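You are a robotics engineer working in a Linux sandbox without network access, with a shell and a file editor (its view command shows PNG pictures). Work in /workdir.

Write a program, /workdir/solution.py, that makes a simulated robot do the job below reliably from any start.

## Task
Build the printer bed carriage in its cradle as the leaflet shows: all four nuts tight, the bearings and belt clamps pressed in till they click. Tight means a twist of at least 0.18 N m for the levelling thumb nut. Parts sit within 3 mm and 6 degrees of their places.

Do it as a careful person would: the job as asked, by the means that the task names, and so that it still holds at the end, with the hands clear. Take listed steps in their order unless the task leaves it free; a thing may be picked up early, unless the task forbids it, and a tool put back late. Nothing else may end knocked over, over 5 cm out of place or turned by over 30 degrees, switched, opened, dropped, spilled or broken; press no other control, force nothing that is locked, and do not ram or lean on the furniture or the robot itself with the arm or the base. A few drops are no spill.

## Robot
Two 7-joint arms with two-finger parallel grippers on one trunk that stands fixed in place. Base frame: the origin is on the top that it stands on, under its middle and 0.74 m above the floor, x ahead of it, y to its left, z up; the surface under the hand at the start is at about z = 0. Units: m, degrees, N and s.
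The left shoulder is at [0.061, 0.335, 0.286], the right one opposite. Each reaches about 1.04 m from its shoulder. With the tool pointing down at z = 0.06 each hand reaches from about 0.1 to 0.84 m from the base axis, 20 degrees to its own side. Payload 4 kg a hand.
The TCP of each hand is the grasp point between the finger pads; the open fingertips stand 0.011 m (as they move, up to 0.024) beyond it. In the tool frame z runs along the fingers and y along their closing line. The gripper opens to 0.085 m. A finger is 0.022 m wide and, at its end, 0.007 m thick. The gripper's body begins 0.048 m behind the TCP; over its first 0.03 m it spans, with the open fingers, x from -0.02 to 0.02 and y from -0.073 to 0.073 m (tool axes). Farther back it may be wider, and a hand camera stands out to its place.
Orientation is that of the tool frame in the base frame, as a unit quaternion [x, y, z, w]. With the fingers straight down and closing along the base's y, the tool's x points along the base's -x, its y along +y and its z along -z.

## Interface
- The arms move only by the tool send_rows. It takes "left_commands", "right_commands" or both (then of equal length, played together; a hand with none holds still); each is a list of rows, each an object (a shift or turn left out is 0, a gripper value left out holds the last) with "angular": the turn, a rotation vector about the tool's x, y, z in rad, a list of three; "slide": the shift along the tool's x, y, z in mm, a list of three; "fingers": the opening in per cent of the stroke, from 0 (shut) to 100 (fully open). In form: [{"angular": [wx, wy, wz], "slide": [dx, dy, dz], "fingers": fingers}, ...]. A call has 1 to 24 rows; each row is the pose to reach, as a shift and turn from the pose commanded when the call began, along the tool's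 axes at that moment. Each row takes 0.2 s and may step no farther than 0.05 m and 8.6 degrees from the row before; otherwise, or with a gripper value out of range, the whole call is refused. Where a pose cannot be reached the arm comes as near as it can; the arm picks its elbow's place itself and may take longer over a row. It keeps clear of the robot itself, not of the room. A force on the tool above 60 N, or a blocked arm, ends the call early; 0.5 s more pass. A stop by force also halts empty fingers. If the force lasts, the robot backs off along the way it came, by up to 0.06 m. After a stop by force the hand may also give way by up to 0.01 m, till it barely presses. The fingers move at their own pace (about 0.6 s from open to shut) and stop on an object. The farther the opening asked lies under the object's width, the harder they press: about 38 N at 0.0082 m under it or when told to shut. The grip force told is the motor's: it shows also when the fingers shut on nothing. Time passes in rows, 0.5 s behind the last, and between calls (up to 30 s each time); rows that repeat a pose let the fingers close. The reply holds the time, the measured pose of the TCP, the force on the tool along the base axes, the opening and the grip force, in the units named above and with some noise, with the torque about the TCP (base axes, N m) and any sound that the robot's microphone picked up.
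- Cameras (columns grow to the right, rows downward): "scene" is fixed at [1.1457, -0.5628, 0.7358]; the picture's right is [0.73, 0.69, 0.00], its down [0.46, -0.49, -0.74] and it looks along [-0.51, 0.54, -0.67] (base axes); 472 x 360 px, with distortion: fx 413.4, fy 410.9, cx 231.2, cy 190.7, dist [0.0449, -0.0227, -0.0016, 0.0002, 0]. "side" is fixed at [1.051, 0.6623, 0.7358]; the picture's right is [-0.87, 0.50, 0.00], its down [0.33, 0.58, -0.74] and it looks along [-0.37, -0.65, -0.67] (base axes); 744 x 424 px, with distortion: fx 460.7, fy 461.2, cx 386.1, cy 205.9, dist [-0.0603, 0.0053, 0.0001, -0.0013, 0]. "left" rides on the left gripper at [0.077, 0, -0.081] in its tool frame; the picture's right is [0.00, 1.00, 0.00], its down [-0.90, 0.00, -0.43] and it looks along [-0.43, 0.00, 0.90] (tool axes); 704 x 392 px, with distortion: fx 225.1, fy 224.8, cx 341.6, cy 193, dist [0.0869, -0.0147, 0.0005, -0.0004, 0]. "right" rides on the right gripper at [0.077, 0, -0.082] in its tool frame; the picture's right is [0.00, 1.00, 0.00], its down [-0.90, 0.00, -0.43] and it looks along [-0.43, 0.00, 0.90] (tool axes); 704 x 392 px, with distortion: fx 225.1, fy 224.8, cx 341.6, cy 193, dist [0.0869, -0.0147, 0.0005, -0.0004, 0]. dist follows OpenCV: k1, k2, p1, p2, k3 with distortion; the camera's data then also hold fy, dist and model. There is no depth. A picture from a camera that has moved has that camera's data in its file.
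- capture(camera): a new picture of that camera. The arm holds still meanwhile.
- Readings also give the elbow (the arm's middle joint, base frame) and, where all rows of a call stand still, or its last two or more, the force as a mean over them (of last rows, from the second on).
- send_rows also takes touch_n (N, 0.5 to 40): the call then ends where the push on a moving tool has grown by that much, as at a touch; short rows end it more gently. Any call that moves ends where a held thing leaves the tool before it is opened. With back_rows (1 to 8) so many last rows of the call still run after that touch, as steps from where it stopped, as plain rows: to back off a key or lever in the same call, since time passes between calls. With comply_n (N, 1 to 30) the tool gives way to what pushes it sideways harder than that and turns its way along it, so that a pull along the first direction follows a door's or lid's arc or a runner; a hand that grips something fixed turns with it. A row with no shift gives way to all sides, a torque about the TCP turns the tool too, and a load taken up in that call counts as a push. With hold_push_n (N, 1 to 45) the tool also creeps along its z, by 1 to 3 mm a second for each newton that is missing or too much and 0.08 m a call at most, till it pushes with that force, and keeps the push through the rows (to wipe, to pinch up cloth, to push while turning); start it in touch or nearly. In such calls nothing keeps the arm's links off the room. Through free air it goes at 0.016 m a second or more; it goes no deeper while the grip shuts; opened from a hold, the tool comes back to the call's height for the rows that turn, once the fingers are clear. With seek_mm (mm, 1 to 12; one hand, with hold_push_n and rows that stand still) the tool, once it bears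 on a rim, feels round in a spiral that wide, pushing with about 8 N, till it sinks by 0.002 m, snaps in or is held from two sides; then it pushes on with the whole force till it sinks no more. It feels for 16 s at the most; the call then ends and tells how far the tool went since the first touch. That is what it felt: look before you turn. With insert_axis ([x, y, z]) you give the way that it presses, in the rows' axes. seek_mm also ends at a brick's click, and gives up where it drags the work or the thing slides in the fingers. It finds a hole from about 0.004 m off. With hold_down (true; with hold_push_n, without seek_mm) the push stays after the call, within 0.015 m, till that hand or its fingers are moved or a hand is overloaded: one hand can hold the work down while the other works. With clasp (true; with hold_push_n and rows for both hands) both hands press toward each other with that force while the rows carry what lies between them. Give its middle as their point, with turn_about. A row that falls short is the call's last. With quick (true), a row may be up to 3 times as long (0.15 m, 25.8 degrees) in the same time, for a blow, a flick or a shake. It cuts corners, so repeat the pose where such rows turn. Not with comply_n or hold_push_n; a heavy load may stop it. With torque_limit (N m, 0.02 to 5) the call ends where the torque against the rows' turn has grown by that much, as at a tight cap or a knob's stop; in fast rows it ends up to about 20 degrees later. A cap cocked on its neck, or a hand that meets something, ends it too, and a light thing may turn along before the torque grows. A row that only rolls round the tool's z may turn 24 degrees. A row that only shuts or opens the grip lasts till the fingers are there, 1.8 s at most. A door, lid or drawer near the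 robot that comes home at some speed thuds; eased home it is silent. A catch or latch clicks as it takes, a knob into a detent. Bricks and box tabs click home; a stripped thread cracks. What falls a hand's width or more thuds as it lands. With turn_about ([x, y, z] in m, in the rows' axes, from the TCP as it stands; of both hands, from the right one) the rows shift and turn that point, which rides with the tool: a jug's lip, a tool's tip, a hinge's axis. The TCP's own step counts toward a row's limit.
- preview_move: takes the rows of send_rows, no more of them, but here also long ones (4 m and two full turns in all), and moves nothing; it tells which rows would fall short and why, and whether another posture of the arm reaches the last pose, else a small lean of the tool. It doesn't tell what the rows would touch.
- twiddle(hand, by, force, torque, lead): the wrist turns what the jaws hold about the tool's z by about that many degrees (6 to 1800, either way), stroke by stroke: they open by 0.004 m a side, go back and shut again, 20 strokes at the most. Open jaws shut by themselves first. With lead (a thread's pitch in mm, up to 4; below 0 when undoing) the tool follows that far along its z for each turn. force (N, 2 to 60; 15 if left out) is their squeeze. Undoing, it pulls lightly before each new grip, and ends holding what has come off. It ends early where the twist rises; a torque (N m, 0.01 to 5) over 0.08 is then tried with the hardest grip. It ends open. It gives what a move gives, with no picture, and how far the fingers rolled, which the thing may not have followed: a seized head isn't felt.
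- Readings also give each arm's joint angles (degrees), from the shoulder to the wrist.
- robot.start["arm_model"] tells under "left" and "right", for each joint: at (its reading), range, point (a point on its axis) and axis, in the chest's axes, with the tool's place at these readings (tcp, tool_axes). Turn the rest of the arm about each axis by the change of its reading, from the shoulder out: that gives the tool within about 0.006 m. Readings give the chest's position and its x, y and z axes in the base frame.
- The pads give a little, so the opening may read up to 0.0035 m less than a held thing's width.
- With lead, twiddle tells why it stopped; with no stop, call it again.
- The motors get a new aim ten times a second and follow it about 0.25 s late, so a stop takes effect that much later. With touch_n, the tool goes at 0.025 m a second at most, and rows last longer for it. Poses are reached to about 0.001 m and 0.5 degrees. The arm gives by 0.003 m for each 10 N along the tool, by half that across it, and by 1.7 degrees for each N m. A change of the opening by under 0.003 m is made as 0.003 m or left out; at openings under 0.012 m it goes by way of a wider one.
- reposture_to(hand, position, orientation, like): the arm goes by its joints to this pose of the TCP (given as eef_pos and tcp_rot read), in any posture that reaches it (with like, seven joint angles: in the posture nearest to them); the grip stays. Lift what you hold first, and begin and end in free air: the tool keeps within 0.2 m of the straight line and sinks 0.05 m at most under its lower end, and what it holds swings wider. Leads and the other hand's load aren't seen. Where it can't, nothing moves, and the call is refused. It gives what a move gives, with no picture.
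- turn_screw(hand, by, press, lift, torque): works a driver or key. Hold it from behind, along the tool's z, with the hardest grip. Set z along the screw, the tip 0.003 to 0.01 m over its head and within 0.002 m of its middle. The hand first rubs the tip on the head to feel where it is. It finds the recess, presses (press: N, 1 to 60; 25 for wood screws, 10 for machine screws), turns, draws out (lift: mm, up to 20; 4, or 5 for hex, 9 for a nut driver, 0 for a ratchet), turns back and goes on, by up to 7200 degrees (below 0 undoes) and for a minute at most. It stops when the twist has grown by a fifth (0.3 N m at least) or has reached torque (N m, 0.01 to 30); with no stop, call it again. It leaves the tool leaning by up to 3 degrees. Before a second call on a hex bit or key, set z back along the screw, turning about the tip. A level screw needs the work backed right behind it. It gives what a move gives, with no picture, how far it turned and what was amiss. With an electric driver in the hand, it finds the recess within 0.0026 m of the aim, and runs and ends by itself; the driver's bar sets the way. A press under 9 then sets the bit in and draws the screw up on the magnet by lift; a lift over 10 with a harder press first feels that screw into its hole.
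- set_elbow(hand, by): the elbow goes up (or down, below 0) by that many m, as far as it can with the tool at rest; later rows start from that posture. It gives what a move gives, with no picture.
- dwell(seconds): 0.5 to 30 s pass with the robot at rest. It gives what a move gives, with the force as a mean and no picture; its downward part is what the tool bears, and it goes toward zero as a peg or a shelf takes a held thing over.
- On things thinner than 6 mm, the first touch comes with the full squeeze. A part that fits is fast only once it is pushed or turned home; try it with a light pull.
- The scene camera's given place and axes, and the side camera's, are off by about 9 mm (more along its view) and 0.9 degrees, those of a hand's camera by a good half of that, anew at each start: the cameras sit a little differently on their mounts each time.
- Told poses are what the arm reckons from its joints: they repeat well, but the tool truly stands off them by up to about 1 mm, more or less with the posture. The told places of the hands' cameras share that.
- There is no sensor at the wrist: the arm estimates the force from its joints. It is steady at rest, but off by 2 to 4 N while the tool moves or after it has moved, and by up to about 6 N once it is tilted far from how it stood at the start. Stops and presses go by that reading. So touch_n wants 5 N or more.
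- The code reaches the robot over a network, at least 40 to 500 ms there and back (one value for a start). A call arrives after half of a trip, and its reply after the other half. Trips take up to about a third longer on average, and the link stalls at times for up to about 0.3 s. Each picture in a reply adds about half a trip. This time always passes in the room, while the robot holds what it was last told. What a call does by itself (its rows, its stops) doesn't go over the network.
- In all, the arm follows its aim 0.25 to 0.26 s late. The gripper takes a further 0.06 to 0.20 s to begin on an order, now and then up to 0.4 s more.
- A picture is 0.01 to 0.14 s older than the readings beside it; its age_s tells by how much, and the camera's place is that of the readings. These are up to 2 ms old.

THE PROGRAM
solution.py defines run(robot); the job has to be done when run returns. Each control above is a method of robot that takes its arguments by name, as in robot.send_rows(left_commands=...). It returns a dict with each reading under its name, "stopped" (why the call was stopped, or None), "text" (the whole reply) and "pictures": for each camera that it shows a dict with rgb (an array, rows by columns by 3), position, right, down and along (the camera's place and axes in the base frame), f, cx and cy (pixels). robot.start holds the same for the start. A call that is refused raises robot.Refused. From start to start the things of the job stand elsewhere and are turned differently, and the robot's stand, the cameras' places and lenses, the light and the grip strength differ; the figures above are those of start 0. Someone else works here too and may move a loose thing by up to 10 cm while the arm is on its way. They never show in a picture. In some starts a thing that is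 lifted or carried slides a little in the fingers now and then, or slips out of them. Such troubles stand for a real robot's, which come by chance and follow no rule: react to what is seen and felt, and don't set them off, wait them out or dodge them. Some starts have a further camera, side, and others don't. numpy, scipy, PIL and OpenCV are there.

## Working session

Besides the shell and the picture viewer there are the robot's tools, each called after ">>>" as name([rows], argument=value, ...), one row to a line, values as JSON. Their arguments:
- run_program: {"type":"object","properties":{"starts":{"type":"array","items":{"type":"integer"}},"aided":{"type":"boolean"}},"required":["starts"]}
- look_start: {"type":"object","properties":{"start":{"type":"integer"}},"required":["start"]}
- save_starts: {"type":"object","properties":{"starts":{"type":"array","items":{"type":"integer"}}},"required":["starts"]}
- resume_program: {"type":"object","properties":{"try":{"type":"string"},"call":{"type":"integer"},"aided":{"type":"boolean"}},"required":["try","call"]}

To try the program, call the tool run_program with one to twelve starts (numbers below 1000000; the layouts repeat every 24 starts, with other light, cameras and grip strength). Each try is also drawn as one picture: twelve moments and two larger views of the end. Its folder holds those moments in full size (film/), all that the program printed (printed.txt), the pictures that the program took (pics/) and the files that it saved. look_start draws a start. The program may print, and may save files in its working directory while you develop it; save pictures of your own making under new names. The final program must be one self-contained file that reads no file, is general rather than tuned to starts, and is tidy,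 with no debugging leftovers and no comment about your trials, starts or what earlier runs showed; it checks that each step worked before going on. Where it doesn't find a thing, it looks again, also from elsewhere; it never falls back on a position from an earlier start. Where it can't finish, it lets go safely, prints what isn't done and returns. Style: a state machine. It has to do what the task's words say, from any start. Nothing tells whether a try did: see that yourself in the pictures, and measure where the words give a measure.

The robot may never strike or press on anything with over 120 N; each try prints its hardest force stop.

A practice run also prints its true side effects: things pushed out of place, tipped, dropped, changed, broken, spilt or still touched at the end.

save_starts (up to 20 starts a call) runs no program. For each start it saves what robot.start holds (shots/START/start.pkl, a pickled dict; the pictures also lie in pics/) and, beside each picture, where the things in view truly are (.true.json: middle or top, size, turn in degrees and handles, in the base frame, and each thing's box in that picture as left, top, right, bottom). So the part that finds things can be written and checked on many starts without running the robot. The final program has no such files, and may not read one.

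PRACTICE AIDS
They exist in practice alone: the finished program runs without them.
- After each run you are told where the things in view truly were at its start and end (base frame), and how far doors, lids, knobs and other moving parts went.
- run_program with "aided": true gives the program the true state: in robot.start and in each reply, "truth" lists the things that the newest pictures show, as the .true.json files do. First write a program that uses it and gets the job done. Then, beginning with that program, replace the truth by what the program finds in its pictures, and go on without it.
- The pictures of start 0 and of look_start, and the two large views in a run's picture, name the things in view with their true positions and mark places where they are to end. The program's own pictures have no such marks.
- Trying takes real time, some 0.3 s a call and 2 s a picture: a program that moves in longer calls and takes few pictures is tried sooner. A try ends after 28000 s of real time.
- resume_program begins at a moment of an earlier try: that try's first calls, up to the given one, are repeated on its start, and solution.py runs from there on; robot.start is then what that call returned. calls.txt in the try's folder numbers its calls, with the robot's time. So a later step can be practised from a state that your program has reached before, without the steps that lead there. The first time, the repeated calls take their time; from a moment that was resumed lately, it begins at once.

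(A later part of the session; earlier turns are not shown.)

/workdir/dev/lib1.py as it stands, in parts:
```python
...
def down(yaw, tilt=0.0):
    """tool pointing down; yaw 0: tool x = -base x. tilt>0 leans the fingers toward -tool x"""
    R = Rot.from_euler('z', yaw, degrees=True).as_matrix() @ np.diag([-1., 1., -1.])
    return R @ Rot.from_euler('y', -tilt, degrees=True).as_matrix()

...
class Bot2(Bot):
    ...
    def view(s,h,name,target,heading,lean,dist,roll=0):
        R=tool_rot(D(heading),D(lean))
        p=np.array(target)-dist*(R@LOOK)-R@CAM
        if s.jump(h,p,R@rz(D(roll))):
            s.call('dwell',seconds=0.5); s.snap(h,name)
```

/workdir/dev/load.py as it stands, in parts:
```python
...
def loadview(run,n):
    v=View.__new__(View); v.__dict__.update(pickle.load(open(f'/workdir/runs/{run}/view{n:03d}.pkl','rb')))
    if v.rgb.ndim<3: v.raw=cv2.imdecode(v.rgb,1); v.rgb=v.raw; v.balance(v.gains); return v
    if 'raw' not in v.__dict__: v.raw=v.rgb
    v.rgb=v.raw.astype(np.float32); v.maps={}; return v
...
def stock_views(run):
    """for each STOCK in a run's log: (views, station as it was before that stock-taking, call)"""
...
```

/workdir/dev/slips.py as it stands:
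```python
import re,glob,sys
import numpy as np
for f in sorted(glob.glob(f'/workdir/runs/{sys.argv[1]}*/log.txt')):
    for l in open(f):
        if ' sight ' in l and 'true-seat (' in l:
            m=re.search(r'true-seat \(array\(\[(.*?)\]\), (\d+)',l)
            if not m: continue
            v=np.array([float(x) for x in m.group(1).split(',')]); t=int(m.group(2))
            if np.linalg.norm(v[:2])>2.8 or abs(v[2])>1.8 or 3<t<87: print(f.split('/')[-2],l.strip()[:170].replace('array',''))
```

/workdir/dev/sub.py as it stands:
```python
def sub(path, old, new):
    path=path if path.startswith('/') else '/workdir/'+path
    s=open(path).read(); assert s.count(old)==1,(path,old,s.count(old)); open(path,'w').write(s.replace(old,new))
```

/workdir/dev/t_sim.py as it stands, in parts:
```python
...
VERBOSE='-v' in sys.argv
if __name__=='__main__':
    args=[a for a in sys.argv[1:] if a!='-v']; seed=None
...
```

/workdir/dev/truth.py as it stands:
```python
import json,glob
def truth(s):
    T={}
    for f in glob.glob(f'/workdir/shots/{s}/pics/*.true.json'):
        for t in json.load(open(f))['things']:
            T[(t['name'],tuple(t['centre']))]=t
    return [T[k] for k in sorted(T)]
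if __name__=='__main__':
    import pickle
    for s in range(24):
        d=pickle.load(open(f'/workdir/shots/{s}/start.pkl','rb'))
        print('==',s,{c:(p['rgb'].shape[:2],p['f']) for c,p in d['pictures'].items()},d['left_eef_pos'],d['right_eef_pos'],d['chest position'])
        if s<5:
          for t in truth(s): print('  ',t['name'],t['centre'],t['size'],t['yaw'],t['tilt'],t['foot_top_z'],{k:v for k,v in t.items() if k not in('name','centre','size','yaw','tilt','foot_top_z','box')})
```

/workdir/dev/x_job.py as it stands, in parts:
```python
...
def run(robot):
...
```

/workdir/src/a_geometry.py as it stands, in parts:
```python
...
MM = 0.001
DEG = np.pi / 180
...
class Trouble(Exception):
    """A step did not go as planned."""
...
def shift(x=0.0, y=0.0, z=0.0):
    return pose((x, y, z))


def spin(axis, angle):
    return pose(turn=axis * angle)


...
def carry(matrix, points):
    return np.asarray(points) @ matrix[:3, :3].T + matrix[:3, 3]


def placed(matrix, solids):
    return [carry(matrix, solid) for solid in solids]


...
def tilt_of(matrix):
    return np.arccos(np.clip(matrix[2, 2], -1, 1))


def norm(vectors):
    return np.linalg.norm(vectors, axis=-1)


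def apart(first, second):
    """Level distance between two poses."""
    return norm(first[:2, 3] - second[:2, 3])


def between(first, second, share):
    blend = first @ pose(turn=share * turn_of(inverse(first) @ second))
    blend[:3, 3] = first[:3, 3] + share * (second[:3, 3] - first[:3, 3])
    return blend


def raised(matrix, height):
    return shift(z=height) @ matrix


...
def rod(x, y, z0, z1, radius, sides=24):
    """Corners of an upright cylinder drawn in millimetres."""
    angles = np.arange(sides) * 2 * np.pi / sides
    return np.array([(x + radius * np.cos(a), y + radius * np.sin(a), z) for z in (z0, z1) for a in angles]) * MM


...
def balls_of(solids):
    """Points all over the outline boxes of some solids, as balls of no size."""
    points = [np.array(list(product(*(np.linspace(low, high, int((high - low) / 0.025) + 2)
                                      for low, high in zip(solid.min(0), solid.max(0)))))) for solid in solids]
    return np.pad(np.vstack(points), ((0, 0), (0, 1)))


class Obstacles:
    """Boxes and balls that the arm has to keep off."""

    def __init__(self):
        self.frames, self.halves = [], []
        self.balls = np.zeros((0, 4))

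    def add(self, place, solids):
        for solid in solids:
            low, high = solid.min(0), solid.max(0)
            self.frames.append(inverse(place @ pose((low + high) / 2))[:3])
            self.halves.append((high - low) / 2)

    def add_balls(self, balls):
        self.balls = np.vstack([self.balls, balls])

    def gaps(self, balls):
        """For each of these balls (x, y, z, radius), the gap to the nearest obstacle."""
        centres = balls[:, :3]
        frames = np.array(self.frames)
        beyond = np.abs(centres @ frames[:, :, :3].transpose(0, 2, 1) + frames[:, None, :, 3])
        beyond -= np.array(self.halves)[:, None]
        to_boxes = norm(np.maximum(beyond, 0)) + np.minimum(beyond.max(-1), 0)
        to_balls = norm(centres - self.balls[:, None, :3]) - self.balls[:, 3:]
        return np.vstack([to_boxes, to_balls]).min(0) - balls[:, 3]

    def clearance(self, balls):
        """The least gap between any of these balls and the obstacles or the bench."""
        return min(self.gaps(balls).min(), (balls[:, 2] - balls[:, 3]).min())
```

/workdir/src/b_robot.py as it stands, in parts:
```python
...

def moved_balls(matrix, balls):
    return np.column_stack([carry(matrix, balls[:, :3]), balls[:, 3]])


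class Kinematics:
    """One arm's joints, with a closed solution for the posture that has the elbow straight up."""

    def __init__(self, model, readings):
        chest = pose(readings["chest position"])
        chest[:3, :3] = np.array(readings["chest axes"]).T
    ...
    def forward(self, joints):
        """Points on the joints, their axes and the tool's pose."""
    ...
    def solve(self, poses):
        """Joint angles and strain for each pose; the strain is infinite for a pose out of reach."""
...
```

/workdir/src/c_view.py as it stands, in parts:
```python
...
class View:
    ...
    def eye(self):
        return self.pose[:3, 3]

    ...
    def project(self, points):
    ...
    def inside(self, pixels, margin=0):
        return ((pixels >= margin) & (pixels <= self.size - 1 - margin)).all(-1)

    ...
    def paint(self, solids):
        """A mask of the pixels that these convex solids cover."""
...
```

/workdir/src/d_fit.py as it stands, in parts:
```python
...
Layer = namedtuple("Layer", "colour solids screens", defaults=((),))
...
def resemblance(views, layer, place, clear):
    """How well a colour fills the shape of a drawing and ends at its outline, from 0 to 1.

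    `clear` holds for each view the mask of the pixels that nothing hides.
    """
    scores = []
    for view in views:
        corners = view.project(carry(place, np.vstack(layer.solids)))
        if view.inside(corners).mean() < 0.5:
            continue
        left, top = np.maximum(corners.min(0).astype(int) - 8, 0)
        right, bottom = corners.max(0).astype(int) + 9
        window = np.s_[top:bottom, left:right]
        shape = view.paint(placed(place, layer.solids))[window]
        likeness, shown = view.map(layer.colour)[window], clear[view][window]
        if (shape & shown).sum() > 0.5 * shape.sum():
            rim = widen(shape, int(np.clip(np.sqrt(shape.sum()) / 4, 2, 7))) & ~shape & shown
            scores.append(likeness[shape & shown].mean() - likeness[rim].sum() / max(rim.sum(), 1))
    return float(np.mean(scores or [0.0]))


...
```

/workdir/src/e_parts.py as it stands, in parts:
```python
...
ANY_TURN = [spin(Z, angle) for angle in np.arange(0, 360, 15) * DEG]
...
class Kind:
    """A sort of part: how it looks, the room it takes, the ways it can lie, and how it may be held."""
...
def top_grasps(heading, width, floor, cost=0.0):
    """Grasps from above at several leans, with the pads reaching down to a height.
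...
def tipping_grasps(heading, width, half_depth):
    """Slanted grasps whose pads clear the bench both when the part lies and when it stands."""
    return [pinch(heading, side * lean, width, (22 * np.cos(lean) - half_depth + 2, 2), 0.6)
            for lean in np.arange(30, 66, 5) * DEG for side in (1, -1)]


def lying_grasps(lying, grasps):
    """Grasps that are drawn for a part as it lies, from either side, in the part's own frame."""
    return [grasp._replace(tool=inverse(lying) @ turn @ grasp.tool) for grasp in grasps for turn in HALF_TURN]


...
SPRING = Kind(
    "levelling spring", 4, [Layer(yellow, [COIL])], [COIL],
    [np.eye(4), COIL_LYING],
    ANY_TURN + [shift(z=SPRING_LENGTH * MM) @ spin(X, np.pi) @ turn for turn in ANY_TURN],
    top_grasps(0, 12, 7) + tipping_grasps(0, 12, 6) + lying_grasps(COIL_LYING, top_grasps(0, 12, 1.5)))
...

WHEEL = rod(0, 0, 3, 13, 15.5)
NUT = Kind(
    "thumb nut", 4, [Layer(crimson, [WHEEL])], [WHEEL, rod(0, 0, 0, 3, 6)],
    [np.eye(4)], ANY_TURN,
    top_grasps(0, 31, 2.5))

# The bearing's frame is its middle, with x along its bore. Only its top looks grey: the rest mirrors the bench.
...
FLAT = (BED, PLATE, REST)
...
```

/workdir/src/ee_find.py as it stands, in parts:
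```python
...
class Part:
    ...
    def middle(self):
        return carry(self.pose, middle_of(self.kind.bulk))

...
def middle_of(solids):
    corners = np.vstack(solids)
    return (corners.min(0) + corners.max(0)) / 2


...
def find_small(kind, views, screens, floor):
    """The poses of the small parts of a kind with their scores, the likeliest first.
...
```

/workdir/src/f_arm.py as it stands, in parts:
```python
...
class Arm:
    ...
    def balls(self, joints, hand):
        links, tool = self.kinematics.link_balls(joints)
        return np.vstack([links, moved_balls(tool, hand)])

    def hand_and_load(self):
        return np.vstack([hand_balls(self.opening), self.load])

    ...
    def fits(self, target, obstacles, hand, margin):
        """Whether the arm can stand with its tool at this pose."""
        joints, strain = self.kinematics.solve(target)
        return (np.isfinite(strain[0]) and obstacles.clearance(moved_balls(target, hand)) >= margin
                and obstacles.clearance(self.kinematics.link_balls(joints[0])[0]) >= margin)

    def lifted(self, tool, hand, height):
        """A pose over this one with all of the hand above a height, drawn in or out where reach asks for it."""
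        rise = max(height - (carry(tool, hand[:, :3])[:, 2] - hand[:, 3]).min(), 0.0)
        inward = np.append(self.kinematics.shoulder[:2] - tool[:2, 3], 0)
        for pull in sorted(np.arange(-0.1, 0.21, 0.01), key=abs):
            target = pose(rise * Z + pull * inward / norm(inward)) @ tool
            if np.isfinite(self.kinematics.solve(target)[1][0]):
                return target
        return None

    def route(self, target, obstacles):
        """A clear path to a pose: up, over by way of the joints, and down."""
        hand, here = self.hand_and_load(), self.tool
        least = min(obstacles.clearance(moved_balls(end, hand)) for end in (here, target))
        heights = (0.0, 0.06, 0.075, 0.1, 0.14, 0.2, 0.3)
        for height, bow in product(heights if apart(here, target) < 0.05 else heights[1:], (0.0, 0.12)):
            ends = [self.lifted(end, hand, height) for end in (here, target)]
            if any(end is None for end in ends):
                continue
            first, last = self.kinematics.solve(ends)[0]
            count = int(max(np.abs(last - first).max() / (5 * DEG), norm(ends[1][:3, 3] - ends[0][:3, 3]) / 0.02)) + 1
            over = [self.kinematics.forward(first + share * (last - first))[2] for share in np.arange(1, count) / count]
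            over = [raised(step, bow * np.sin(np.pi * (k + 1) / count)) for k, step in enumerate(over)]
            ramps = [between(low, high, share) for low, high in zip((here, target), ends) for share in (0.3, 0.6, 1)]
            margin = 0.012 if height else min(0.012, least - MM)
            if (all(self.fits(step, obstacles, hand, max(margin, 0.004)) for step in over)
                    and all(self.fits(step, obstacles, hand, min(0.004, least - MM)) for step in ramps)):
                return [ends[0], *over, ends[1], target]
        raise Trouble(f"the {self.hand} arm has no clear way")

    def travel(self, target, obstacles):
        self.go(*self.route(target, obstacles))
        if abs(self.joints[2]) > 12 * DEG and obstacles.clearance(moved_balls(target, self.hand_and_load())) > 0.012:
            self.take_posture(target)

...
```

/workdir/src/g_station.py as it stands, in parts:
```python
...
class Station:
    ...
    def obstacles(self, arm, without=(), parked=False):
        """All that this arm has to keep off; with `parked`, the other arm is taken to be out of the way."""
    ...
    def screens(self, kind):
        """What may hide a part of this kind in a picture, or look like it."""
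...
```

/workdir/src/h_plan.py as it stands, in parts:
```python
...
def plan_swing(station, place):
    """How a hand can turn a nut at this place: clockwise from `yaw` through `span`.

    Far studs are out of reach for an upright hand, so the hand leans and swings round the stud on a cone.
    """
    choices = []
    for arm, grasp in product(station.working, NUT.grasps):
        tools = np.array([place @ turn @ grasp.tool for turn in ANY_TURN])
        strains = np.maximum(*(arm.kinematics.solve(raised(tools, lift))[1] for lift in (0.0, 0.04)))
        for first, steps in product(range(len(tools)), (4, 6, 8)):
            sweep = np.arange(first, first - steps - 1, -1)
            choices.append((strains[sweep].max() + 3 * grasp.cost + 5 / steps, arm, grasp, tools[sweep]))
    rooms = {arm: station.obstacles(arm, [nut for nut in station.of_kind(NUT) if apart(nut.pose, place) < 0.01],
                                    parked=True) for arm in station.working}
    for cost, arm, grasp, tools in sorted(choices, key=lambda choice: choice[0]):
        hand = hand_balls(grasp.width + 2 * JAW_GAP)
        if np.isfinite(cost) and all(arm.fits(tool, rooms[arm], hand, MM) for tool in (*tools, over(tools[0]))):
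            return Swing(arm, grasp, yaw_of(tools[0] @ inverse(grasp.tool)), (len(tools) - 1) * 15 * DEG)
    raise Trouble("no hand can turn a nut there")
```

```bash
cd /workdir && for s in 25 27 29 37 39 42 46 55 57 58; do echo == $s; grep -E "INJECTED|left the tool|slipped|TRUE" runs/026_start$s/log.txt | python3 -c "
import sys,re
show=False
for l in sys.stdin:
    if 'TRUE' in l:
        if show: print('      ',' '.join(re.findall(show+r'\([^)]*\)',l))); show=False
    elif 'INJECTED' in l: print(l.strip()[:100]); show=l.split(' [')[0].split()[-1][:3]
    elif 'TROUBLE' not in l: print(l.strip()[:130]); show='(?:nut|bea|spr)'
"; done; echo; grep -lE "left the tool|slipped" runs/02*/log.txt
```

```text
== 25
[85 192s] INJECTED DROP linear bearing [603.5   9.2  87.7]
       bea(540,-119,8/0) bea(622,-14,12/64)
[600 1286s] INJECTED DROP thumb nut [719.7  60.8 175. ]
       nut(381,297,15/90) nut(604,-142,7/0) nut(676,6,43/0) nut(802,-165,43/0)
== 27
[530 1092s] INJECTED DROP thumb nut [769.1 160.9  77.7]
       nut(628,55,43/0) nut(726,205,7/180) nut(752,-116,43/0) nut(806,2,7/0)
[702 1466s] send_rows left 17  [489.1 110.   81.7] F [-1.  -0.4  2.2] T [ 0.03 -0.12 -0.12] w0.0 g26 stopped in row 16 (left hand)
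       bea(575,-121,8/0) bea(605,-305,8/0) nut(580,123,7/0) nut(627,56,43/0) nut(752,-115,43/0) nut(753,55,43/0) spr(626,-115,23/0) spr(628,55,23/0) spr(754,-115,23/0) spr(754,55,23/0)
[914 1920s] INJECTED DROP linear bearing [683.9 -66.5 189.8]
       bea(647,-30,48/1) bea(687,-126,21/150)
== 29
[78 172s] INJECTED DROP linear bearing [626.3 143.5  89.2]
       bea(527,-310,8/0) bea(639,174,8/173)
[118 261s] send_rows right 2  [737.6 -29.7  64.5] F [ 0.3 -0.6 -2. ] T [ 0.23 -0.04  0.13] w0.0 g32 stopped in row 2 (right hand):
       bea(527,-310,8/0) bea(639,174,8/173) nut(448,226,7/0) nut(483,281,7/0) nut(555,54,7/0) nut(587,336,7/0) spr(550,-13,10/0) spr(567,-180,10/0) spr(616,-180,10/0) spr(684,-433,10/0)
[335 653s] INJECTED DROP thumb nut [766.9 -81.2 128.7]
       nut(448,226,7/0) nut(483,281,7/0) nut(587,336,7/0) nut(712,-66,51/148)
== 37
[491 1139s] INJECTED DROP thumb nut [685.9  50.4  89.5]
       nut(628,5,43/0) nut(645,76,7/0) nut(658,340,7/0) nut(752,-166,43/0)
[819 1918s] INJECTED DROP linear bearing [ 664.3 -136.8  141.8]
       bea(567,-235,8/0) bea(626,-124,21/97)
== 39
[298 535s] INJECTED DROP thumb nut [732.6 -63.3 102.7]
       nut(502,280,7/0) nut(568,120,7/0) nut(657,413,7/0) nut(732,-280,15/90)
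== 42
[257 538s] send_rows left 4  [769.2 287.2  46. ] F [ 1.7  2.1 -3. ] T [-0.54  0.22 -0.23] w56.8 g1 stopped in row 4 (left hand): t
       bea(543,-392,8/0) bea(550,189,8/0) nut(429,306,7/0) nut(517,268,7/0) nut(613,517,7/0) nut(616,-1,7/0) spr(678,105,23/0) spr(679,-65,23/0) spr(804,105,23/0) spr(805,-65,23/0)
[583 1327s] INJECTED DROP thumb nut [661.1 180.8  69.1]
       nut(593,199,7/180) nut(613,517,7/0) nut(678,106,43/0) nut(802,-66,43/0)
== 46
[610 1348s] INJECTED DROP thumb nut [590.   73.2 204.9]
       nut(578,106,43/0) nut(681,113,28/90) nut(702,-66,43/0) nut(704,104,43/0)
== 55
[400 740s] INJECTED DROP thumb nut [ 373.5 -608.9  177.3]
       nut(151,-104,7/0) nut(259,-153,7/0) nut(352,-523,43/180) nut(353,-664,43/0)
== 57
[738 1424s] INJECTED DROP thumb nut [639.5 217.   85.7]
       nut(655,259,7/0) nut(678,156,43/0) nut(802,-16,43/0) nut(804,154,43/0)
[930 1819s] INJECTED DROP linear bearing [801.6 -73.2 139. ]
       bea(522,204,8/0) bea(804,-79,8/11)
[1186 2303s] INJECTED DROP belt clamp [480.9 470.6  86.7]
       cla(519,454,8/90) cla(739,48,47/0)
== 58
[83 194s] INJECTED DROP linear bearing [568.   83.  187.7]
       bea(490,-204,8/0) bea(580,69,8/43)
[407 905s] INJECTED DROP thumb nut [672.9   1.2 206. ]
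       nut(540,327,7/0) nut(628,5,43/0) nut(641,550,13/43) nut(663,95,7/0)

runs/023_start13/log.txt
runs/023_start14/log.txt
runs/025_start33/log.txt
runs/026_start27/log.txt
runs/026_start29/log.txt
runs/026_start42/log.txt
```

```bash
cd /workdir && for f in $(grep -lE "left the tool|slipped" runs/02[0356]*/log.txt); do echo == $f; n=$(grep -nE "left the tool|slipped" $f | head -1 | cut -d: -f1); head -$n $f | grep PLAN | tail -1 | cut -c1-150; sed -n "$((n-3)),$((n))p" $f | cut -c1-170; done; python3 dev/slips.py 026 | tail -30
```

```text
== runs/023_start13/log.txt
[113 201s] PLAN levelling spring right w12 lean 0 0 from [ 582.19 -374.68   31.6 ] to [627.4    4.88  44.6 ] goal 0 cost 1.4 0.9s
[126 219s] view 24 right
[126 219s] sight levelling spring sup 0.86 n 12 slip (1.1 0.2 1.9 | -0.2 -5.5 -0.0) true-seat (array([ 0.01,  0.05, -0.  ]), 0)
[127 221s] send_rows right 4  [ 581.9 -375.3   52.1] F [-1.8  0.5 -1.8] T [-0.23 -0.17 -0.12] w12.0 g34  
[128 224s] send_rows right 23  [ 648.2 -156.8   92.8] F [-0.4 -0.6  0.9] T [ 0.11  0.   -0.03] w0.0 g28 stopped in row 15 (right hand): the held thing left the tool; the 
== runs/023_start14/log.txt
[177 366s] PLAN levelling spring right w12 lean 15 15 from [ 600.42 -424.42   33.61] to [ 749.92 -113.5    46.61] goal 0 cost 1.5 0.9s
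[192 393s] view 34 right
[192 393s] sight levelling spring sup 1.00 n 13 slip (0.6 0.1 0.9 | -0.1 -2.1 -0.0) true-seat (array([0.36, 1.01, 0.2 ]), 0)
[193 395s] send_rows right 4  [ 599.7 -424.5   54.4] F [-0.1 -0.4  0. ] T [-0.12  0.14  0.17] w12.0 g36  
[194 401s] send_rows right 24  [ 720.8 -229.3   84.3] F [-1.1 -1.1  0.5] T [ 0.19 -0.09  0.  ] w0.0 g29 stopped in row 23 (right hand): the held thing left the tool; the 
== runs/025_start33/log.txt
[189 419s] PLAN levelling spring left w12 lean 15 15 from [640.34 106.2   43.61] to [ 519.02 -266.62   33.61] goal 0 cost 1.5 0.9s
[203 456s] view 37 left
[203 456s] sight levelling spring sup 0.80 n 8 slip (0.4 0.1 0.6 | -0.3 -0.2 -0.0) true-seat (array([-0.4 , -0.5 , -0.99]), 0)
[204 458s] send_rows left 4  [640.2 106.7  63.9] F [-0.5  0.  -1.7] T [-0.08 -0.35 -0.04] w11.9 g27  
[205 464s] send_rows left 23  [ 518.  -265.8   68.8] F [-0.1 -1.3  0.9] T [ 0.16 -0.24  0.08] w0.0 g22 stopped in row 23 (left hand): the held thing left the tool; the co
== runs/026_start27/log.txt
[690 1448s] PLAN thumb nut left w31 lean 0 0 from [725.58 205.29  26.12] to [489.66 109.93  26.12] goal None cost 2.8 0.1s
[700 1461s] view 65 left
[700 1461s] sight thumb nut sup 0.95 n 41 slip (-1.5 0.1 1.8 | -0.1 1.5 0.0) true-seat (array([-1.69, -0.14,  0.5 ]), 180)
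[701 1463s] send_rows left 4  [727.5 205.4  45.9] F [-1.5 -1.2 -0.1] T [ 0.28 -0.13 -0.14] w30.7 g33  
[702 1466s] send_rows left 17  [489.1 110.   81.7] F [-1.  -0.4  2.2] T [ 0.03 -0.12 -0.12] w0.0 g26 stopped in row 16 (left hand): the held thing left the tool; the comm
== runs/026_start29/log.txt
[100 220s] PLAN heated bed right w31 lean 15 15 from [ 763.12 -265.92   32.16] to [737.08 -29.86  42.16] goal 0 cost 1.5 0.0s
[115 252s] sight heated bed sup 0.99 n 226 slip (-0.2 -0.0 0.4 | 0.2 -0.1 0.1) true-seat (array([ 0.2 , -0.17,  0.09]), 0)
[116 254s] send_rows right 4  [ 762.8 -266.4   51.8] F [-1.4 -1.6 -3.7] T [ 0.24 -0.16  0.09] w31.8 g39  
[117 259s] send_rows right 24  [739.7 -40.   92.2] F [-1.2 -2.1 -4.1] T [ 0.45 -0.2   0.12] w31.8 g40  
[118 261s] send_rows right 2  [737.6 -29.7  64.5] F [ 0.3 -0.6 -2. ] T [ 0.23 -0.04  0.13] w0.0 g32 stopped in row 2 (right hand): the held thing left the tool; the comma
== runs/026_start42/log.txt
[241 508s] PLAN carriage plate left w67 lean 15 15 from [768.65 287.49  25.21] to [739.74  20.1   58.21] goal 0 cost 1.5 0.0s
[254 534s] send_rows left 1  [769.2 287.1  25.6] F [ 0.   0.6 -1.3] T [-0.2  -0.03 -0.06] w67.2 g40  
[256 536s] view 44 left
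[256 536s] sight carriage plate sup 0.70 n 577 slip (0.5 0.1 -0.3 | -0.3 0.1 0.1) true-seat (array([ 0.25, -0.47,  0.1 ]), 0)
[257 538s] send_rows left 4  [769.2 287.2  46. ] F [ 1.7  2.1 -3. ] T [-0.54  0.22 -0.23] w56.8 g1 stopped in row 4 (left hand): the held thing left the tool; the command
026_start25 [82 186s] sight linear bearing sup 0.32 n 9 slip (1.4 -0.3 0.3 | 0.3 -7.6 0.2) true-seat (([-2.01,  3.22,  0.5 ]), 2)
026_start29 [370 723s] sight thumb nut sup 0.65 n 31 slip (0.5 -0.1 -3.7 | 0.2 5.7 0.1) true-seat (([ 0.86, -0.77,  7.5 ]), 145)
026_start29 [376 738s] sight thumb nut sup 0.75 n 36 slip (0.0 -0.0 -0.0 | 0.1 -0.1 0.1) true-seat (([0.83, 1.23, 7.68]), 145)
026_start42 [75 172s] sight heated bed sup 0.92 n 206 slip (-1.3 -0.0 3.2 | -0.1 0.4 0.0) true-seat (([-0.34,  1.03, -3.31]), 0)
026_start55 [709 1414s] sight thumb nut sup 0.72 n 28 slip (-7.6 -0.0 -0.9 | -0.0 18.2 -0.0) true-seat (([-0.63, -2.98, -0.1 ]), 180)
026_start57 [1024 2012s] sight linear bearing sup 0.81 n 35 slip (1.0 0.1 -1.5 | 0.0 -0.4 -0.4) true-seat (([ 0.07, -0.79,  1.71]), 10)
026_start57 [1029 2021s] sight linear bearing sup 0.73 n 38 slip (0.0 -0.4 0.1 | 0.7 -0.2 -0.1) true-seat (([-0.45, -0.29,  1.4 ]), 10)
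```

```bash
cd /workdir/dev && cat > t_crop.py <<'E'
from load import *
def crops(run,name,test,most=4,half=45,zoom=3,lo=0,hi=999):
    out=[]
    for f in sorted(glob.glob(f'/workdir/runs/{run}/view*.pkl')):
        n=int(f[-7:-4])
        if not lo<=n<=hi: continue
        v=loadview(run,n)
        for t in v.truth or []:
            if name in t['name'] and test(t):
                c=np.array(t['centre']); px=v.project(c)
                if v.inside(px,10): out.append((norm(v.eye-c),n,v,px))
    out.sort(key=lambda o:o[0]); res=[]; last=[]
    for d,n,v,px in out:
        if any(norm(v.eye-e)<0.02 for e in last): continue
        last.append(v.eye)
        im=cv2.copyMakeBorder(v.raw,half,half,half,half,0); x,y=px.astype(int)
        im=cv2.resize(im[y:y+2*half,x:x+2*half],None,fx=zoom,fy=zoom,interpolation=cv2.INTER_CUBIC)
        cv2.putText(im,'%s v%d %.0f'%(run[-2:],n,d*1e3),(2,14),0,.5,(255,255,255)); res.append(im)
        if len(res)==most: break
    return res+[np.zeros((2*half*zoom,)*2+(3,),np.uint8)]*(most-len(res))
if __name__=='__main__':
    ims=crops('026_start42','nut',lambda t:t['tilt']>170 and t['centre'][2]<.01,3)+crops('026_start42','nut',lambda t:t['tilt']<5 and t['centre'][2]<.01,2)
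    ims+=crops('026_start39','nut',lambda t:80<t['tilt']<100,2)+crops('026_start25','nut',lambda t:80<t['tilt']<100,1)+crops('026_start58','nut',lambda t:30<t['tilt']<60,2)
    ims+=crops('026_start46','nut',lambda t:80<t['tilt']<100,2)+crops('026_start29','nut',lambda t:130<t['tilt']<160,2)+crops('026_start55','nut',lambda t:t['tilt']>170,1)
    ims+=crops('026_start27','bearing',lambda t:.02<t['centre'][2]<.025,3)+crops('026_start37','bearing',lambda t:.02<t['centre'][2]<.025,2)
    show(ims,5)
E
python3 t_crop.py
```

```text
(no output)
```

View /workdir/v/a.png

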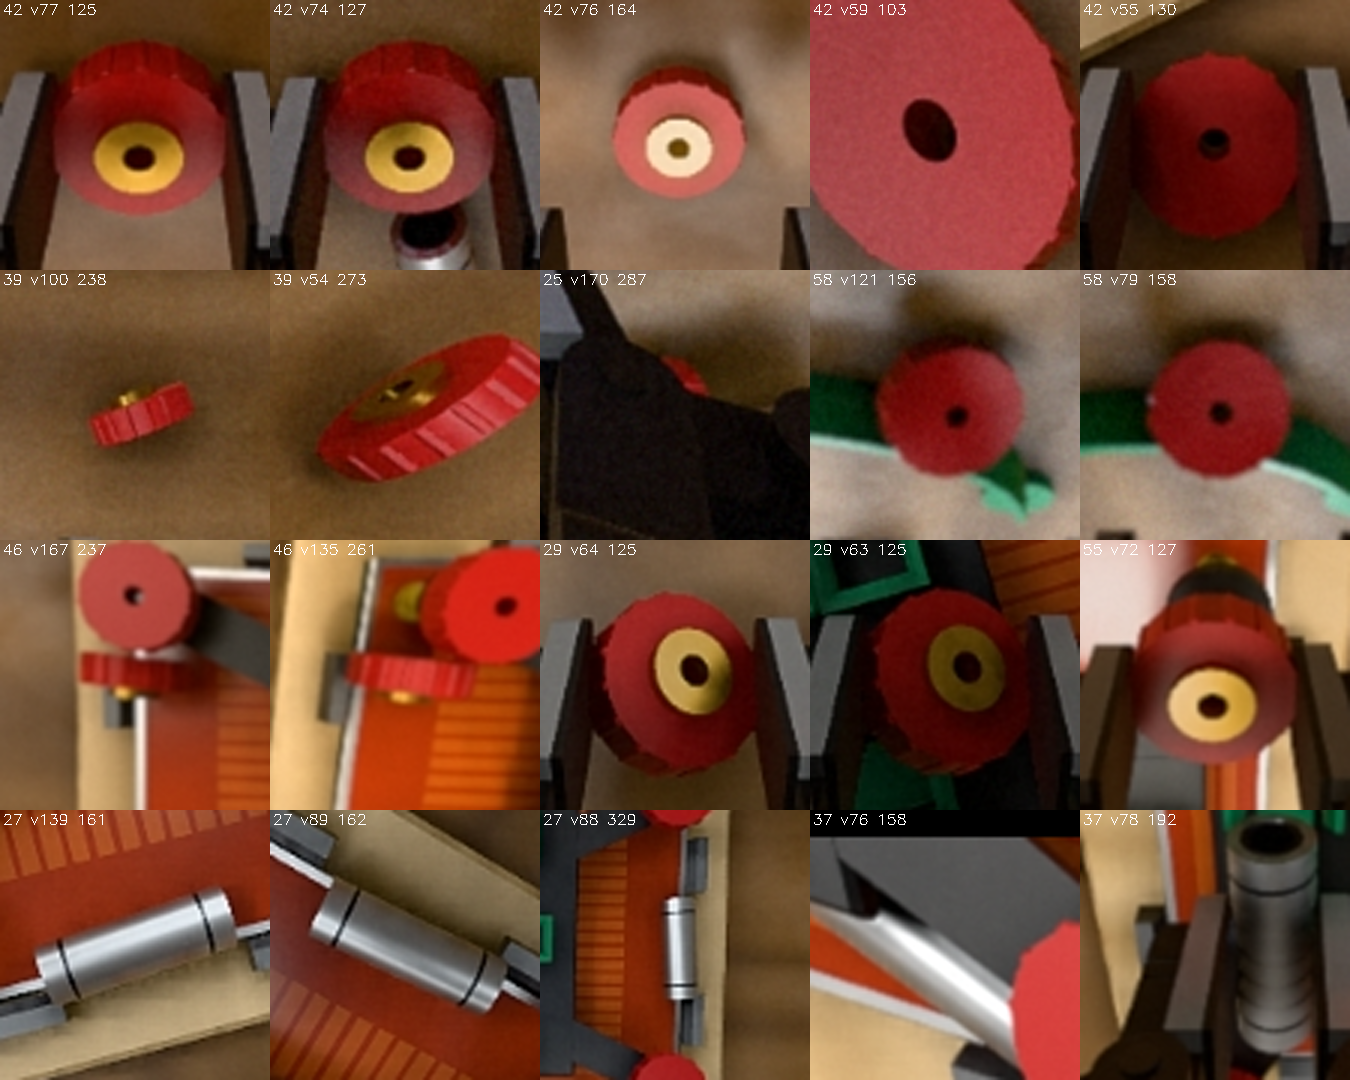

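```bash
cd /workdir
cp -r src /tmp/src_ctx7a; cat dev/t_sim.py; cat dev/t_false.py; cat dev/t_cl.py
```

```text
"""kinematic dry run of the whole job: planning and routing only"""
from t_plan import *
import copy, contextlib, io, traceback
class Fake:
    class Refused(Exception): pass
    def __init__(s,start): s.start=start; s.st=None; s.time=0; s.held=None
    def put(s,arm,T,width=None):
        j,strain=arm.kinematics.solve(T); h=arm.hand
        r={f'{h}_eef_pos':T[:3,3],f'{h}_tcp_rot':Rotation.from_matrix(T[:3,:3]).as_quat(),'stopped':None,'heard':None}
        if np.isfinite(strain[0]): r[f'{h}_joint angles']=np.degrees(j[0])
        return r
    def send_rows(s,left_commands=None,right_commands=None,**k):
        arm=s.st.arms[0 if left_commands else 1]; rows=left_commands or right_commands; assert 1<=len(rows)<=24
        prev=np.eye(4)
        for r in rows:
            T=pose(np.array(r['slide'])*MM,r['angular']); d=inverse(prev)@T; prev=T
            assert norm(d[:3,3])<=0.05 and norm(turn_of(d))<=8.6*DEG,('step',d)
        s.time+=0.2*len(rows)+1
        T=arm.aim@T
        press=JOB.unfastened is not None and JOB.hold is None and arm.opening<0.001 and T[2,3]<arm.aim[2,3] and (moved_balls(T,hand_balls(0.0))[:24,2]).min()<0.052
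        r=s.put(arm,T); f=rows[-1].get('fingers')
        if press: r['heard']='snap'
        if f is not None:
            w=f/100*STROKE; hold=JOB.hold
            if w==0 and hold is not None: r[f'{arm.hand}_width']=hold.grasp.width-0.0005; r[f'{arm.hand}_grasp_force']=38; r[f'{arm.hand}_torque']=[0,0,.3]
            else: r[f'{arm.hand}_width']=w; r[f'{arm.hand}_grasp_force']=0; r[f'{arm.hand}_torque']=[0,0,0]
        return r
    def reposture_to(s,hand,position,orientation,like):
        s.time+=4; return s.put(s.st.arms[hand=='right'],pose(position,Rotation.from_quat(orientation).as_rotvec()))
    def dwell(s,seconds): s.time+=seconds; return {'stopped':None}
class V:
    def __init__(s,tool): s.tool=tool
Arm.capture=lambda self: V(self.tool)
Station.measure=lambda self,part,views: None
def _inspect(self,part):
    self.view_closely(part.middle)
    if part.kind is BEARING: part.pose=self.resting(part.pose)
Station.inspect=_inspect
Hold.sight=lambda self,view: Fit(self.seen,1.0,10)
def _cal(self,arm):
    assert len(self.view_cradle(arm))>=3; self.view_bench(arm,OVERVIEW,0.33); arm.cradle=self.cradle; return []
Station.calibrate=_cal
def _stock(self,views):
    if not self.parts: self.parts=TRUE_PARTS
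Station.take_stock=_stock
def find_leaflet(views,bench): return TRUE_LEAFLET
import load
load.find_leaflet=find_leaflet
_pp=load.plan_press
def pp(station,part):
    arm,T=_pp(station,part); OUT.append('press %s lean %.0f'%(arm.hand[0],np.degrees(np.arccos(-T[2,2])))); return arm,T
load.plan_press=pp
_pm=load.plan_move
def pm(station,part,*a):
    m=_pm(station,part,*a); OUT.append(part.kind.name.split()[-1][:2]+':'+describe(m)); return m
load.plan_move=pm
def jitter(st,rng):
    """the co-worker moves some loose things"""
    for p in st.parts:
        if p.kind is REST or rng.random()>0.3: continue
        for _ in range(50):
            a=rng.uniform(0,6.28); d=rng.uniform(0.03,0.1); T=shift(d*np.cos(a),d*np.sin(a))@p.pose@inverse(p.kind.rests[0])@spin(Z,rng.uniform(-.5,.5))@p.kind.rests[0]
            if p.kind is BEARING: T[2,3]=0.0075
            room=st.obstacles(None,[p],parked=True); B=moved_balls(T,balls_of(p.kind.bulk)); c=carry(inverse(st.bench),B[:,:3])
            if room.gaps(B).min()>0.02 and c[:,0].max()<0.16 and abs(c[:,1]).max()<0.6: p.pose=T; break
def dry(s,seed=None):
    global JOB,TRUE_PARTS,TRUE_LEAFLET,OUT
    w=world(s); OUT=[]
    if seed is not None: jitter(w,np.random.default_rng(seed*100+s))
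    TRUE_PARTS,TRUE_LEAFLET=w.parts,w.leaflet
    robot=Fake(w.robot.start); JOB=job=Job(robot); robot.st=st=job.station
    st.set_cradle(w.cradle); st.working=[a for a in st.arms if norm(a.kinematics.shoulder[:2]-st.cradle[:2,3])<0.88]
    f=io.StringIO(); t=time.time()
    with contextlib.redirect_stdout(f):
        try: job.run(job.calibrate)
        except Exception: print(traceback.format_exc()[-600:])
    print(s,'moves',len(OUT),'t %.0f cpu %.0f'%(robot.time,time.time()-t),f.getvalue().replace('\n',' ')[:500],flush=True)
    if VERBOSE: print('   ',' | '.join(OUT))
VERBOSE='-v' in sys.argv
if __name__=='__main__':
    args=[a for a in sys.argv[1:] if a!='-v']; seed=None
    if args and args[0].startswith('j'): seed=int(args.pop(0)[1:])
    for s in (map(int,args) if args else range(24)): dry(s,seed)
from load import *
import collections
R=collections.defaultdict(list)
def go(vs,st,tag):
    st.parts=[p for p in st.parts if p.fitted]
    if not st.parts: return
    for kind in (SPRING,NUT,CLAMP,BEARING):
        base=[s for s in st.screens(REST)[:3+8+1]]
        base=[*TRUNK,*placed(st.leaflet,LEAFLET)]
        if kind is BEARING: base+=placed(st.cradle,STOPS)+[s for p in st.parts if p.kind is PLATE for s in p.solids]+[s for p in st.parts if p.kind is BED for s in p.solids[1:]]
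        scr=base+[s for p in st.parts if p.kind in SMALL for s in p.solids]
        for sc,pl in find_small(kind,vs,scr,st.floor):
            on=covers(st.cradle,[BOARD],pl[:3,3])
            t=[t for v in vs for t in (v.truth or []) if kind.name in t['name'] and norm(np.array(t['centre'])[:2]-carry(pl,middle_of(kind.bulk))[:2])<0.012]
            if on: R[kind.name,'on',bool(t)].append((round(sc,2),tag))
            else: R[kind.name,'off',bool(t)].append((round(sc,2),tag))
for run in sys.argv[1:]:
    for vs,st,c in stock_views(run): go(vs,st,f'{run[4:]}:{c}')
    L=open(f'/workdir/runs/{run}/log.txt').read().split('\n'); cur=[]
    for l in L:
        if ' STATE ' in l: cur=[]
        m=re.search(r'\] view (\d+) ',l)
        if m: cur.append(int(m.group(1)))
        if ' measure ' in l and len(cur)==2 and ('bearing' in l or 'clamp' in l):
            vs=[loadview(run,n) for n in cur]; go(vs,thaw(vs[-1].state),f'{run[4:]}:v{cur[0]}'); cur=[0]*5
for k in sorted(R):
    s=sorted(R[k],reverse=True); print(k,len(s),s[:5] if not k[2] else ('min',s[-4:]))
from load import *
import collections
bad=0;n=0; marg=[]
for run in sys.argv[1:]:
    L=open(f'/workdir/runs/{run}/log.txt').read().split('\n'); cur=[]
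    for l in L:
        if ' STATE ' in l: cur=[]
        m=re.search(r'\] view (\d+) ',l)
        if m: cur.append(int(m.group(1)))
        if ' measure belt' in l and len(cur)==2:
            vs=[loadview(run,k) for k in cur]; st=thaw(vs[-1].state); cur=[0]*5
            mid=np.mean([v.meet(v.centre-[0,22],0.01) for v in vs],0)
            part=min(st.loose(CLAMP),key=lambda p:norm(p.middle-mid)); st.view_closely=lambda p: vs
            t=min([t for t in vs[-1].truth if 'belt' in t['name']],key=lambda t:norm(np.array(t['centre'])[:2]-mid[:2]))
            try: st.inspect(part)
            except Trouble as e: print(run,e); continue
            n+=1; ok=abs(tilt_of(part.pose)/DEG-t['tilt'])<20 and (t['tilt']<45 or abs((yaw_of(part.pose)/DEG-t['yaw']+90)%180-90)<10)
            if not ok: bad+=1; print(run,vs[0].number,'tilt %.0f yaw %.0f'%(tilt_of(part.pose)/DEG,yaw_of(part.pose)/DEG),t['tilt'],t['yaw'])
print(n,bad)
```

```bash
cd /workdir/dev && python3 - <<'E'
from sub import sub
s=open('/workdir/src/f_arm.py').read()
a=s.index('    def route(self'); b=s.index('    def travel(self')
s=s[:a]+'''    def glide(self, ends, hand):
        """Poses between two ends, by way of the joints, with the lowest point of the hand on an even slope."""
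        first, last = self.kinematics.solve(ends)[0]
        count = int(max(np.abs(last - first).max() / (5 * DEG), norm(ends[1][:3, 3] - ends[0][:3, 3]) / 0.02)) + 2
        steps = [self.kinematics.forward(joints)[2] for joints in np.linspace(first, last, count)]
        levels = [lowest(moved_balls(step, hand)) for step in steps]
        return [raised(step, rise) for step, rise in zip(steps, np.linspace(levels[0], levels[-1], count) - levels)]

    def route(self, target, obstacles):
        """A clear path to a pose: up, across and down. A load stays as low as the way allows."""
        hand, here = self.hand_and_load(), self.tool
        least = min(obstacles.clearance(moved_balls(end, hand)) for end in (here, target)) - MM
        heights = (0.0, 0.03 if len(self.load) else 0.06, 0.075, 0.1, 0.14, 0.2, 0.3)
        for height in heights if apart(here, target) < 0.05 else heights[1:]:
            ends = [self.lifted(end, hand, height) for end in (here, target)]
            if any(end is None for end in ends):
                continue
            steps, margin = self.glide(ends, hand), 0.012 if height else np.clip(least, 0.004, 0.012)
            needed = [next((lift for lift in np.arange(0, 0.2, 0.008)
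                            if self.fits(raised(step, lift), obstacles, hand, margin)), 0.0) for step in steps[1:-1]]
            distances = np.abs(np.subtract.outer(range(len(steps)), range(len(steps))))
            lifts = ([0.0, *needed, 0.0] - 0.015 * np.maximum(distances - 1, 0)).max(1)
            path = [raised(step, lift) for step, lift in zip(steps, lifts)]
            ramps = [between(low, high, share) for low, high in ((here, path[0]), (target, path[-1]))
                     for share in (0.3, 0.6, 1)]
            if (all(self.fits(step, obstacles, hand, margin) for step in path[1:-1])
                    and all(self.fits(step, obstacles, hand, min(0.004, least)) for step in ramps)):
                return [*path, target]
        raise Trouble(f"the {self.hand} arm has no clear way")

'''+s[b:]
open('/workdir/src/f_arm.py','w').write(s)
sub('src/f_arm.py','rise = max(height - (carry(tool, hand[:, :3])[:, 2] - hand[:, 3]).min(), 0.0)','rise = max(height - lowest(moved_balls(tool, hand)), 0.0)')
sub('src/b_robot.py','''def moved_balls(matrix, balls):
    return np.column_stack([carry(matrix, balls[:, :3]), balls[:, 3]])


''','')
sub('src/a_geometry.py','''class Obstacles:''','''def moved_balls(matrix, balls):
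    return np.column_stack([carry(matrix, balls[:, :3]), balls[:, 3]])


def lowest(balls):
    return (balls[:, 2] - balls[:, 3]).min()


class Obstacles:''')
sub('src/a_geometry.py','(balls[:, 2] - balls[:, 3]).min())\n','lowest(balls))\n')
sub('src/a_geometry.py','int((high - low) / 0.025) + 2','int((high - low) / 0.014) + 2')
sub('src/e_parts.py','''WHEEL = rod(0, 0, 3, 13, 15.5)
NUT = Kind(
    "thumb nut", 4, [Layer(crimson, [WHEEL])], [WHEEL, rod(0, 0, 0, 3, 6)],
    [np.eye(4)], ANY_TURN,
    top_grasps(0, 31, 2.5))
''','''# The nut goes on with its brass hub down.
WHEEL = rod(0, 0, 3, 13, 15.5)
HUB = rod(0, 0, 0, 3, 7.8)
NUT_FLIPPED = shift(z=0.013) @ spin(X, np.pi)
NUT_ON_EDGE = shift(-0.008, 0, 0.0153) @ spin(Y, 90 * DEG)
TURNING_GRASPS = top_grasps(0, 31, 2.5)
NUT = Kind(
    "thumb nut", 4, [Layer(crimson, [WHEEL], [HUB])], [WHEEL, HUB],
    [np.eye(4), NUT_FLIPPED, NUT_ON_EDGE], ANY_TURN,
    TURNING_GRASPS + tipping_grasps(0, 31, 15.3) + lying_grasps(NUT_FLIPPED, tipping_grasps(0, 31, 15.3))[::2])
''')
sub('src/h_plan.py','product(station.working, NUT.grasps)','product(station.working, TURNING_GRASPS)')
sub('src/d_fit.py','''        shape = view.paint(placed(place, layer.solids))[window]
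''','''        solids = placed(place, layer.solids)
        depth = norm(np.vstack(solids).mean(0) - view.eye)
        in_front = [screen for screen in placed(place, layer.screens) if norm(screen.mean(0) - view.eye) < depth]
        shape = view.paint(solids)[window] & ~view.paint(in_front)[window]
''')
E
cat > /tmp/p.py <<'E'
E
cat t_plan.py | head -60
```

```text
from load import *
NAME={'heated bed':BED,'levelling spring':SPRING,'levelling thumb nut':NUT,'belt clamp':CLAMP,'carriage plate':PLATE,'bearing rest':REST,'linear bearing':BEARING}
cr=pickle.load(open('cradles.pkl','rb'))
def world(s):
    d=pickle.load(open(f'/workdir/shots/{s}/start.pkl','rb'))
    class R: start=d
    st=Station(R); st.set_cradle(shift(*cr[s][:2])@spin(Z,90*DEG))
    st.working=[a for a in st.arms if norm(a.kinematics.shoulder[:2]-st.cradle[:2,3])<0.88]
    for t in truth(s):
        if t['name']=='leaflet':
            a=np.radians(t['yaw']-90); st.leaflet=shift(*t['centre'][:2])@spin(Z,a)@shift(0.0965-0.005)
        elif t['name'] in NAME:
            k=NAME[t['name']]; P=spin(Z,t['yaw']*DEG)@k.rests[0]; c=carry(P,middle_of(k.bulk))
            st.parts.append(Part(k,shift(*(t['centre'][:2]-c[:2]),t['foot_top_z'][0] if k is BEARING else 0)@P))
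    return st
def describe(m):
    a=m.arm; f=lambda T:'%d'%round(np.degrees(np.arctan2(T[2,0],-T[2,2])))
    return '%s%s w%d %s>%s %.1f'%(a.hand[0],'*' if m.goal is None else '',m.grasp.width*1e3,f(m.start),f(m.end),m.cost)
def do(st,part,goals,arms,o):
    for _ in range(4):
        try: m=plan_move(st,part,goals,arms)
        except Trouble as e: o.append('FAIL'); part.pose=goals[0]; return 0
        o.append(describe(m)); part.pose=m.end@inverse(m.start)@part.pose
        if m.goal is not None: part.fitted=True; return m.goal
    o.append('LOOP'); return 0
if __name__=='__main__':
  for k in (BED,PLATE):
    room=Obstacles(); room.add(np.eye(4),k.bulk); room.add_balls(np.array([[9,9,9,0.]]))
    print(k.name,[round(room.clearance(moved_balls(g.tool,hand_balls(g.width+2*JAW_GAP)))*1e3,1) for g in k.grasps])
  for s in (map(int,sys.argv[1:]) if sys.argv[1:] else range(24)):
    st=world(s); o=[]; t0=time.time()
    for b in st.of_kind(BEARING):
        if covers(st.cradle,[BOARD],b.middle,0.02):
            o.append('OUT'); do(st,b,[sp@spin(Z,y)@BEARING.rests[0] for sp in free_spots(st,b) for y in (0,1.57)],st.working,o)
    B=raised(st.cradle,MAT_TOP); o.append('BED'); do(st,st.of_kind(BED)[0],[B],st.working,o)
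    o.append('SPR'); goals=[B@shift(x*MM,y*MM,BED_TOP*MM) for x,y in STUDS]
    for p in st.of_kind(SPRING): goals.pop(do(st,p,goals,st.working,o))
    P=raised(B,0.024); o.append('PLA'); do(st,st.of_kind(PLATE)[0],[P],st.working,o)
    o.append('NUT'); goals=[B@shift(x*MM,y*MM,STUD_TOP*MM) for x,y in STUDS]
    for g in sorted(goals,key=lambda g:g[1,3]):
        arm=st.nearest_arm(g[:3,3]); p=min([p for p in st.of_kind(NUT) if not p.fitted],key=lambda p:norm(p.middle-arm.kinematics.shoulder))
        do(st,p,[g],[arm],o); p.pose=raised(g,-0.006); p.fitted=True
    o.append('BEA'); goals=[P@shift(0,y*MM,14.5*MM) for y in(44,-44)]
    for p in st.of_kind(BEARING): goals.pop(do(st,p,goals,st.working,o))
    o.append('CLA'); goals=[P@shift(x*MM,0,4*MM) for x in(23,-23)]
    for p in st.of_kind(CLAMP): goals.pop(do(st,p,goals,st.working,o))
    print(s,' | '.join(o),'%.0fs'%(time.time()-t0),flush=True)
```

```bash
cd /workdir/dev && cat > t_nut.py <<'E'
from load import *
import collections
ok=collections.defaultdict(list)
for run in sys.argv[1:]:
    seen=set()
    for i,(vs,st,c) in enumerate(stock_views(run)):
        if i>4: break
        tr={(t['name'],*np.round(t['centre'],2)):t for v in vs for t in v.truth or []}.values()
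        st.parts=[p for p in st.parts if p.fitted or p.kind in FLAT]
        for kind in (NUT,SPRING):
            f=find_small(kind,vs,st.screens(kind),st.floor)
            T=[t for t in tr if kind.name in t['name'] and not any(p.fitted and p.kind is kind and norm(p.middle[:2]-t['centre'][:2])<0.008 for p in st.parts)]
            used=set()
            for t in T:
                m=[(k,sc,pl) for k,(sc,pl) in enumerate(f) if norm(carry(pl,middle_of(kind.bulk))[:2]-t['centre'][:2])<0.015]
                used|={k for k,_,_ in m}
                normal=t['tilt']<5 or (kind is SPRING and t['tilt']>175)
                if m and normal and tilt_of(m[0][2])<0.1: ok[kind.name].append(round(m[0][1],2))
                else: print(run,c,kind.name,t['centre'],t['tilt'],'->',[(round(sc,2),round(tilt_of(pl)/DEG)) for _,sc,pl in m])
            for k,(sc,pl) in enumerate(f):
                if k not in used: print(run,c,kind.name,'FALSE',round(sc,2),pl[:3,3],round(tilt_of(pl)/DEG))
for k in ok: print(k,len(ok[k]),sorted(ok[k])[:12],np.median(ok[k]))
E
(python3 t_nut.py 026_start{25,27,29,37,39} > /tmp/a.txt 2>&1 & python3 t_nut.py 026_start{42,46,55,57,58} > /tmp/b.txt 2>&1; wait); cat /tmp/a.txt /tmp/b.txt
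```

```text
026_start25 106 levelling spring [0.449, -0.33, 0.01] 0 -> []
026_start25 621 thumb nut [0.381, 0.297, 0.015] 90 -> []
026_start25 843 thumb nut [0.381, 0.297, 0.015] 90 -> []
026_start27 550 thumb nut [0.726, 0.205, 0.007] 180 -> [(0.81, 180)]
026_start29 357 thumb nut [0.712, -0.066, 0.051] 148 -> [(0.54, 0)]
026_start39 320 thumb nut [0.732, -0.28, 0.015] 90 -> [(0.71, 90)]
026_start39 757 thumb nut [0.732, -0.28, 0.015] 90 -> [(0.75, 90)]
026_start39 776 thumb nut [0.732, -0.28, 0.015] 90 -> [(0.71, 90)]
026_start39 816 thumb nut [0.732, -0.28, 0.015] 90 -> [(0.76, 90)]
thumb nut 54 [0.81, 0.82, 0.83, 0.83, 0.85, 0.85, 0.85, 0.85, 0.85, 0.85, 0.86, 0.86] 0.87
levelling spring 36 [0.69, 0.79, 0.79, 0.81, 0.81, 0.82, 0.82, 0.83, 0.83, 0.83, 0.83, 0.84] 0.86
026_start42 57 thumb nut [0.613, 0.517, 0.007] 0 -> [(0.86, 90)]
026_start42 605 thumb nut [0.593, 0.199, 0.007] 180 -> [(0.75, 180)]
026_start46 632 thumb nut [0.681, 0.113, 0.028] 90 -> []
026_start46 673 thumb nut [0.681, 0.113, 0.028] 90 -> [(0.72, 90)]
026_start46 693 thumb nut [0.681, 0.113, 0.028] 90 -> []
026_start46 734 thumb nut [0.681, 0.113, 0.028] 90 -> [(0.71, 90)]
026_start55 36 thumb nut [0.121, -0.219, 0.007] 0 -> [(0.78, 90)]
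026_start55 36 thumb nut [0.151, -0.104, 0.007] 0 -> [(0.82, 90)]
026_start55 420 thumb nut [0.352, -0.523, 0.043] 180 -> [(0.79, 180), (0.45, 90)]
026_start55 420 thumb nut [0.151, -0.104, 0.007] 0 -> [(0.85, 90)]
026_start58 430 thumb nut [0.641, 0.55, 0.013] 43 -> [(0.88, 90)]
026_start58 751 thumb nut [0.641, 0.549, 0.013] 42 -> [(0.9, 90)]
026_start58 786 thumb nut [0.642, 0.549, 0.013] 40 -> [(0.9, 90)]
thumb nut 38 [0.78, 0.8, 0.8, 0.82, 0.82, 0.83, 0.83, 0.83, 0.83, 0.83, 0.83, 0.84] 0.85
levelling spring 31 [0.72, 0.74, 0.76, 0.76, 0.79, 0.8, 0.81, 0.81, 0.82, 0.83, 0.84, 0.84] 0.85
```

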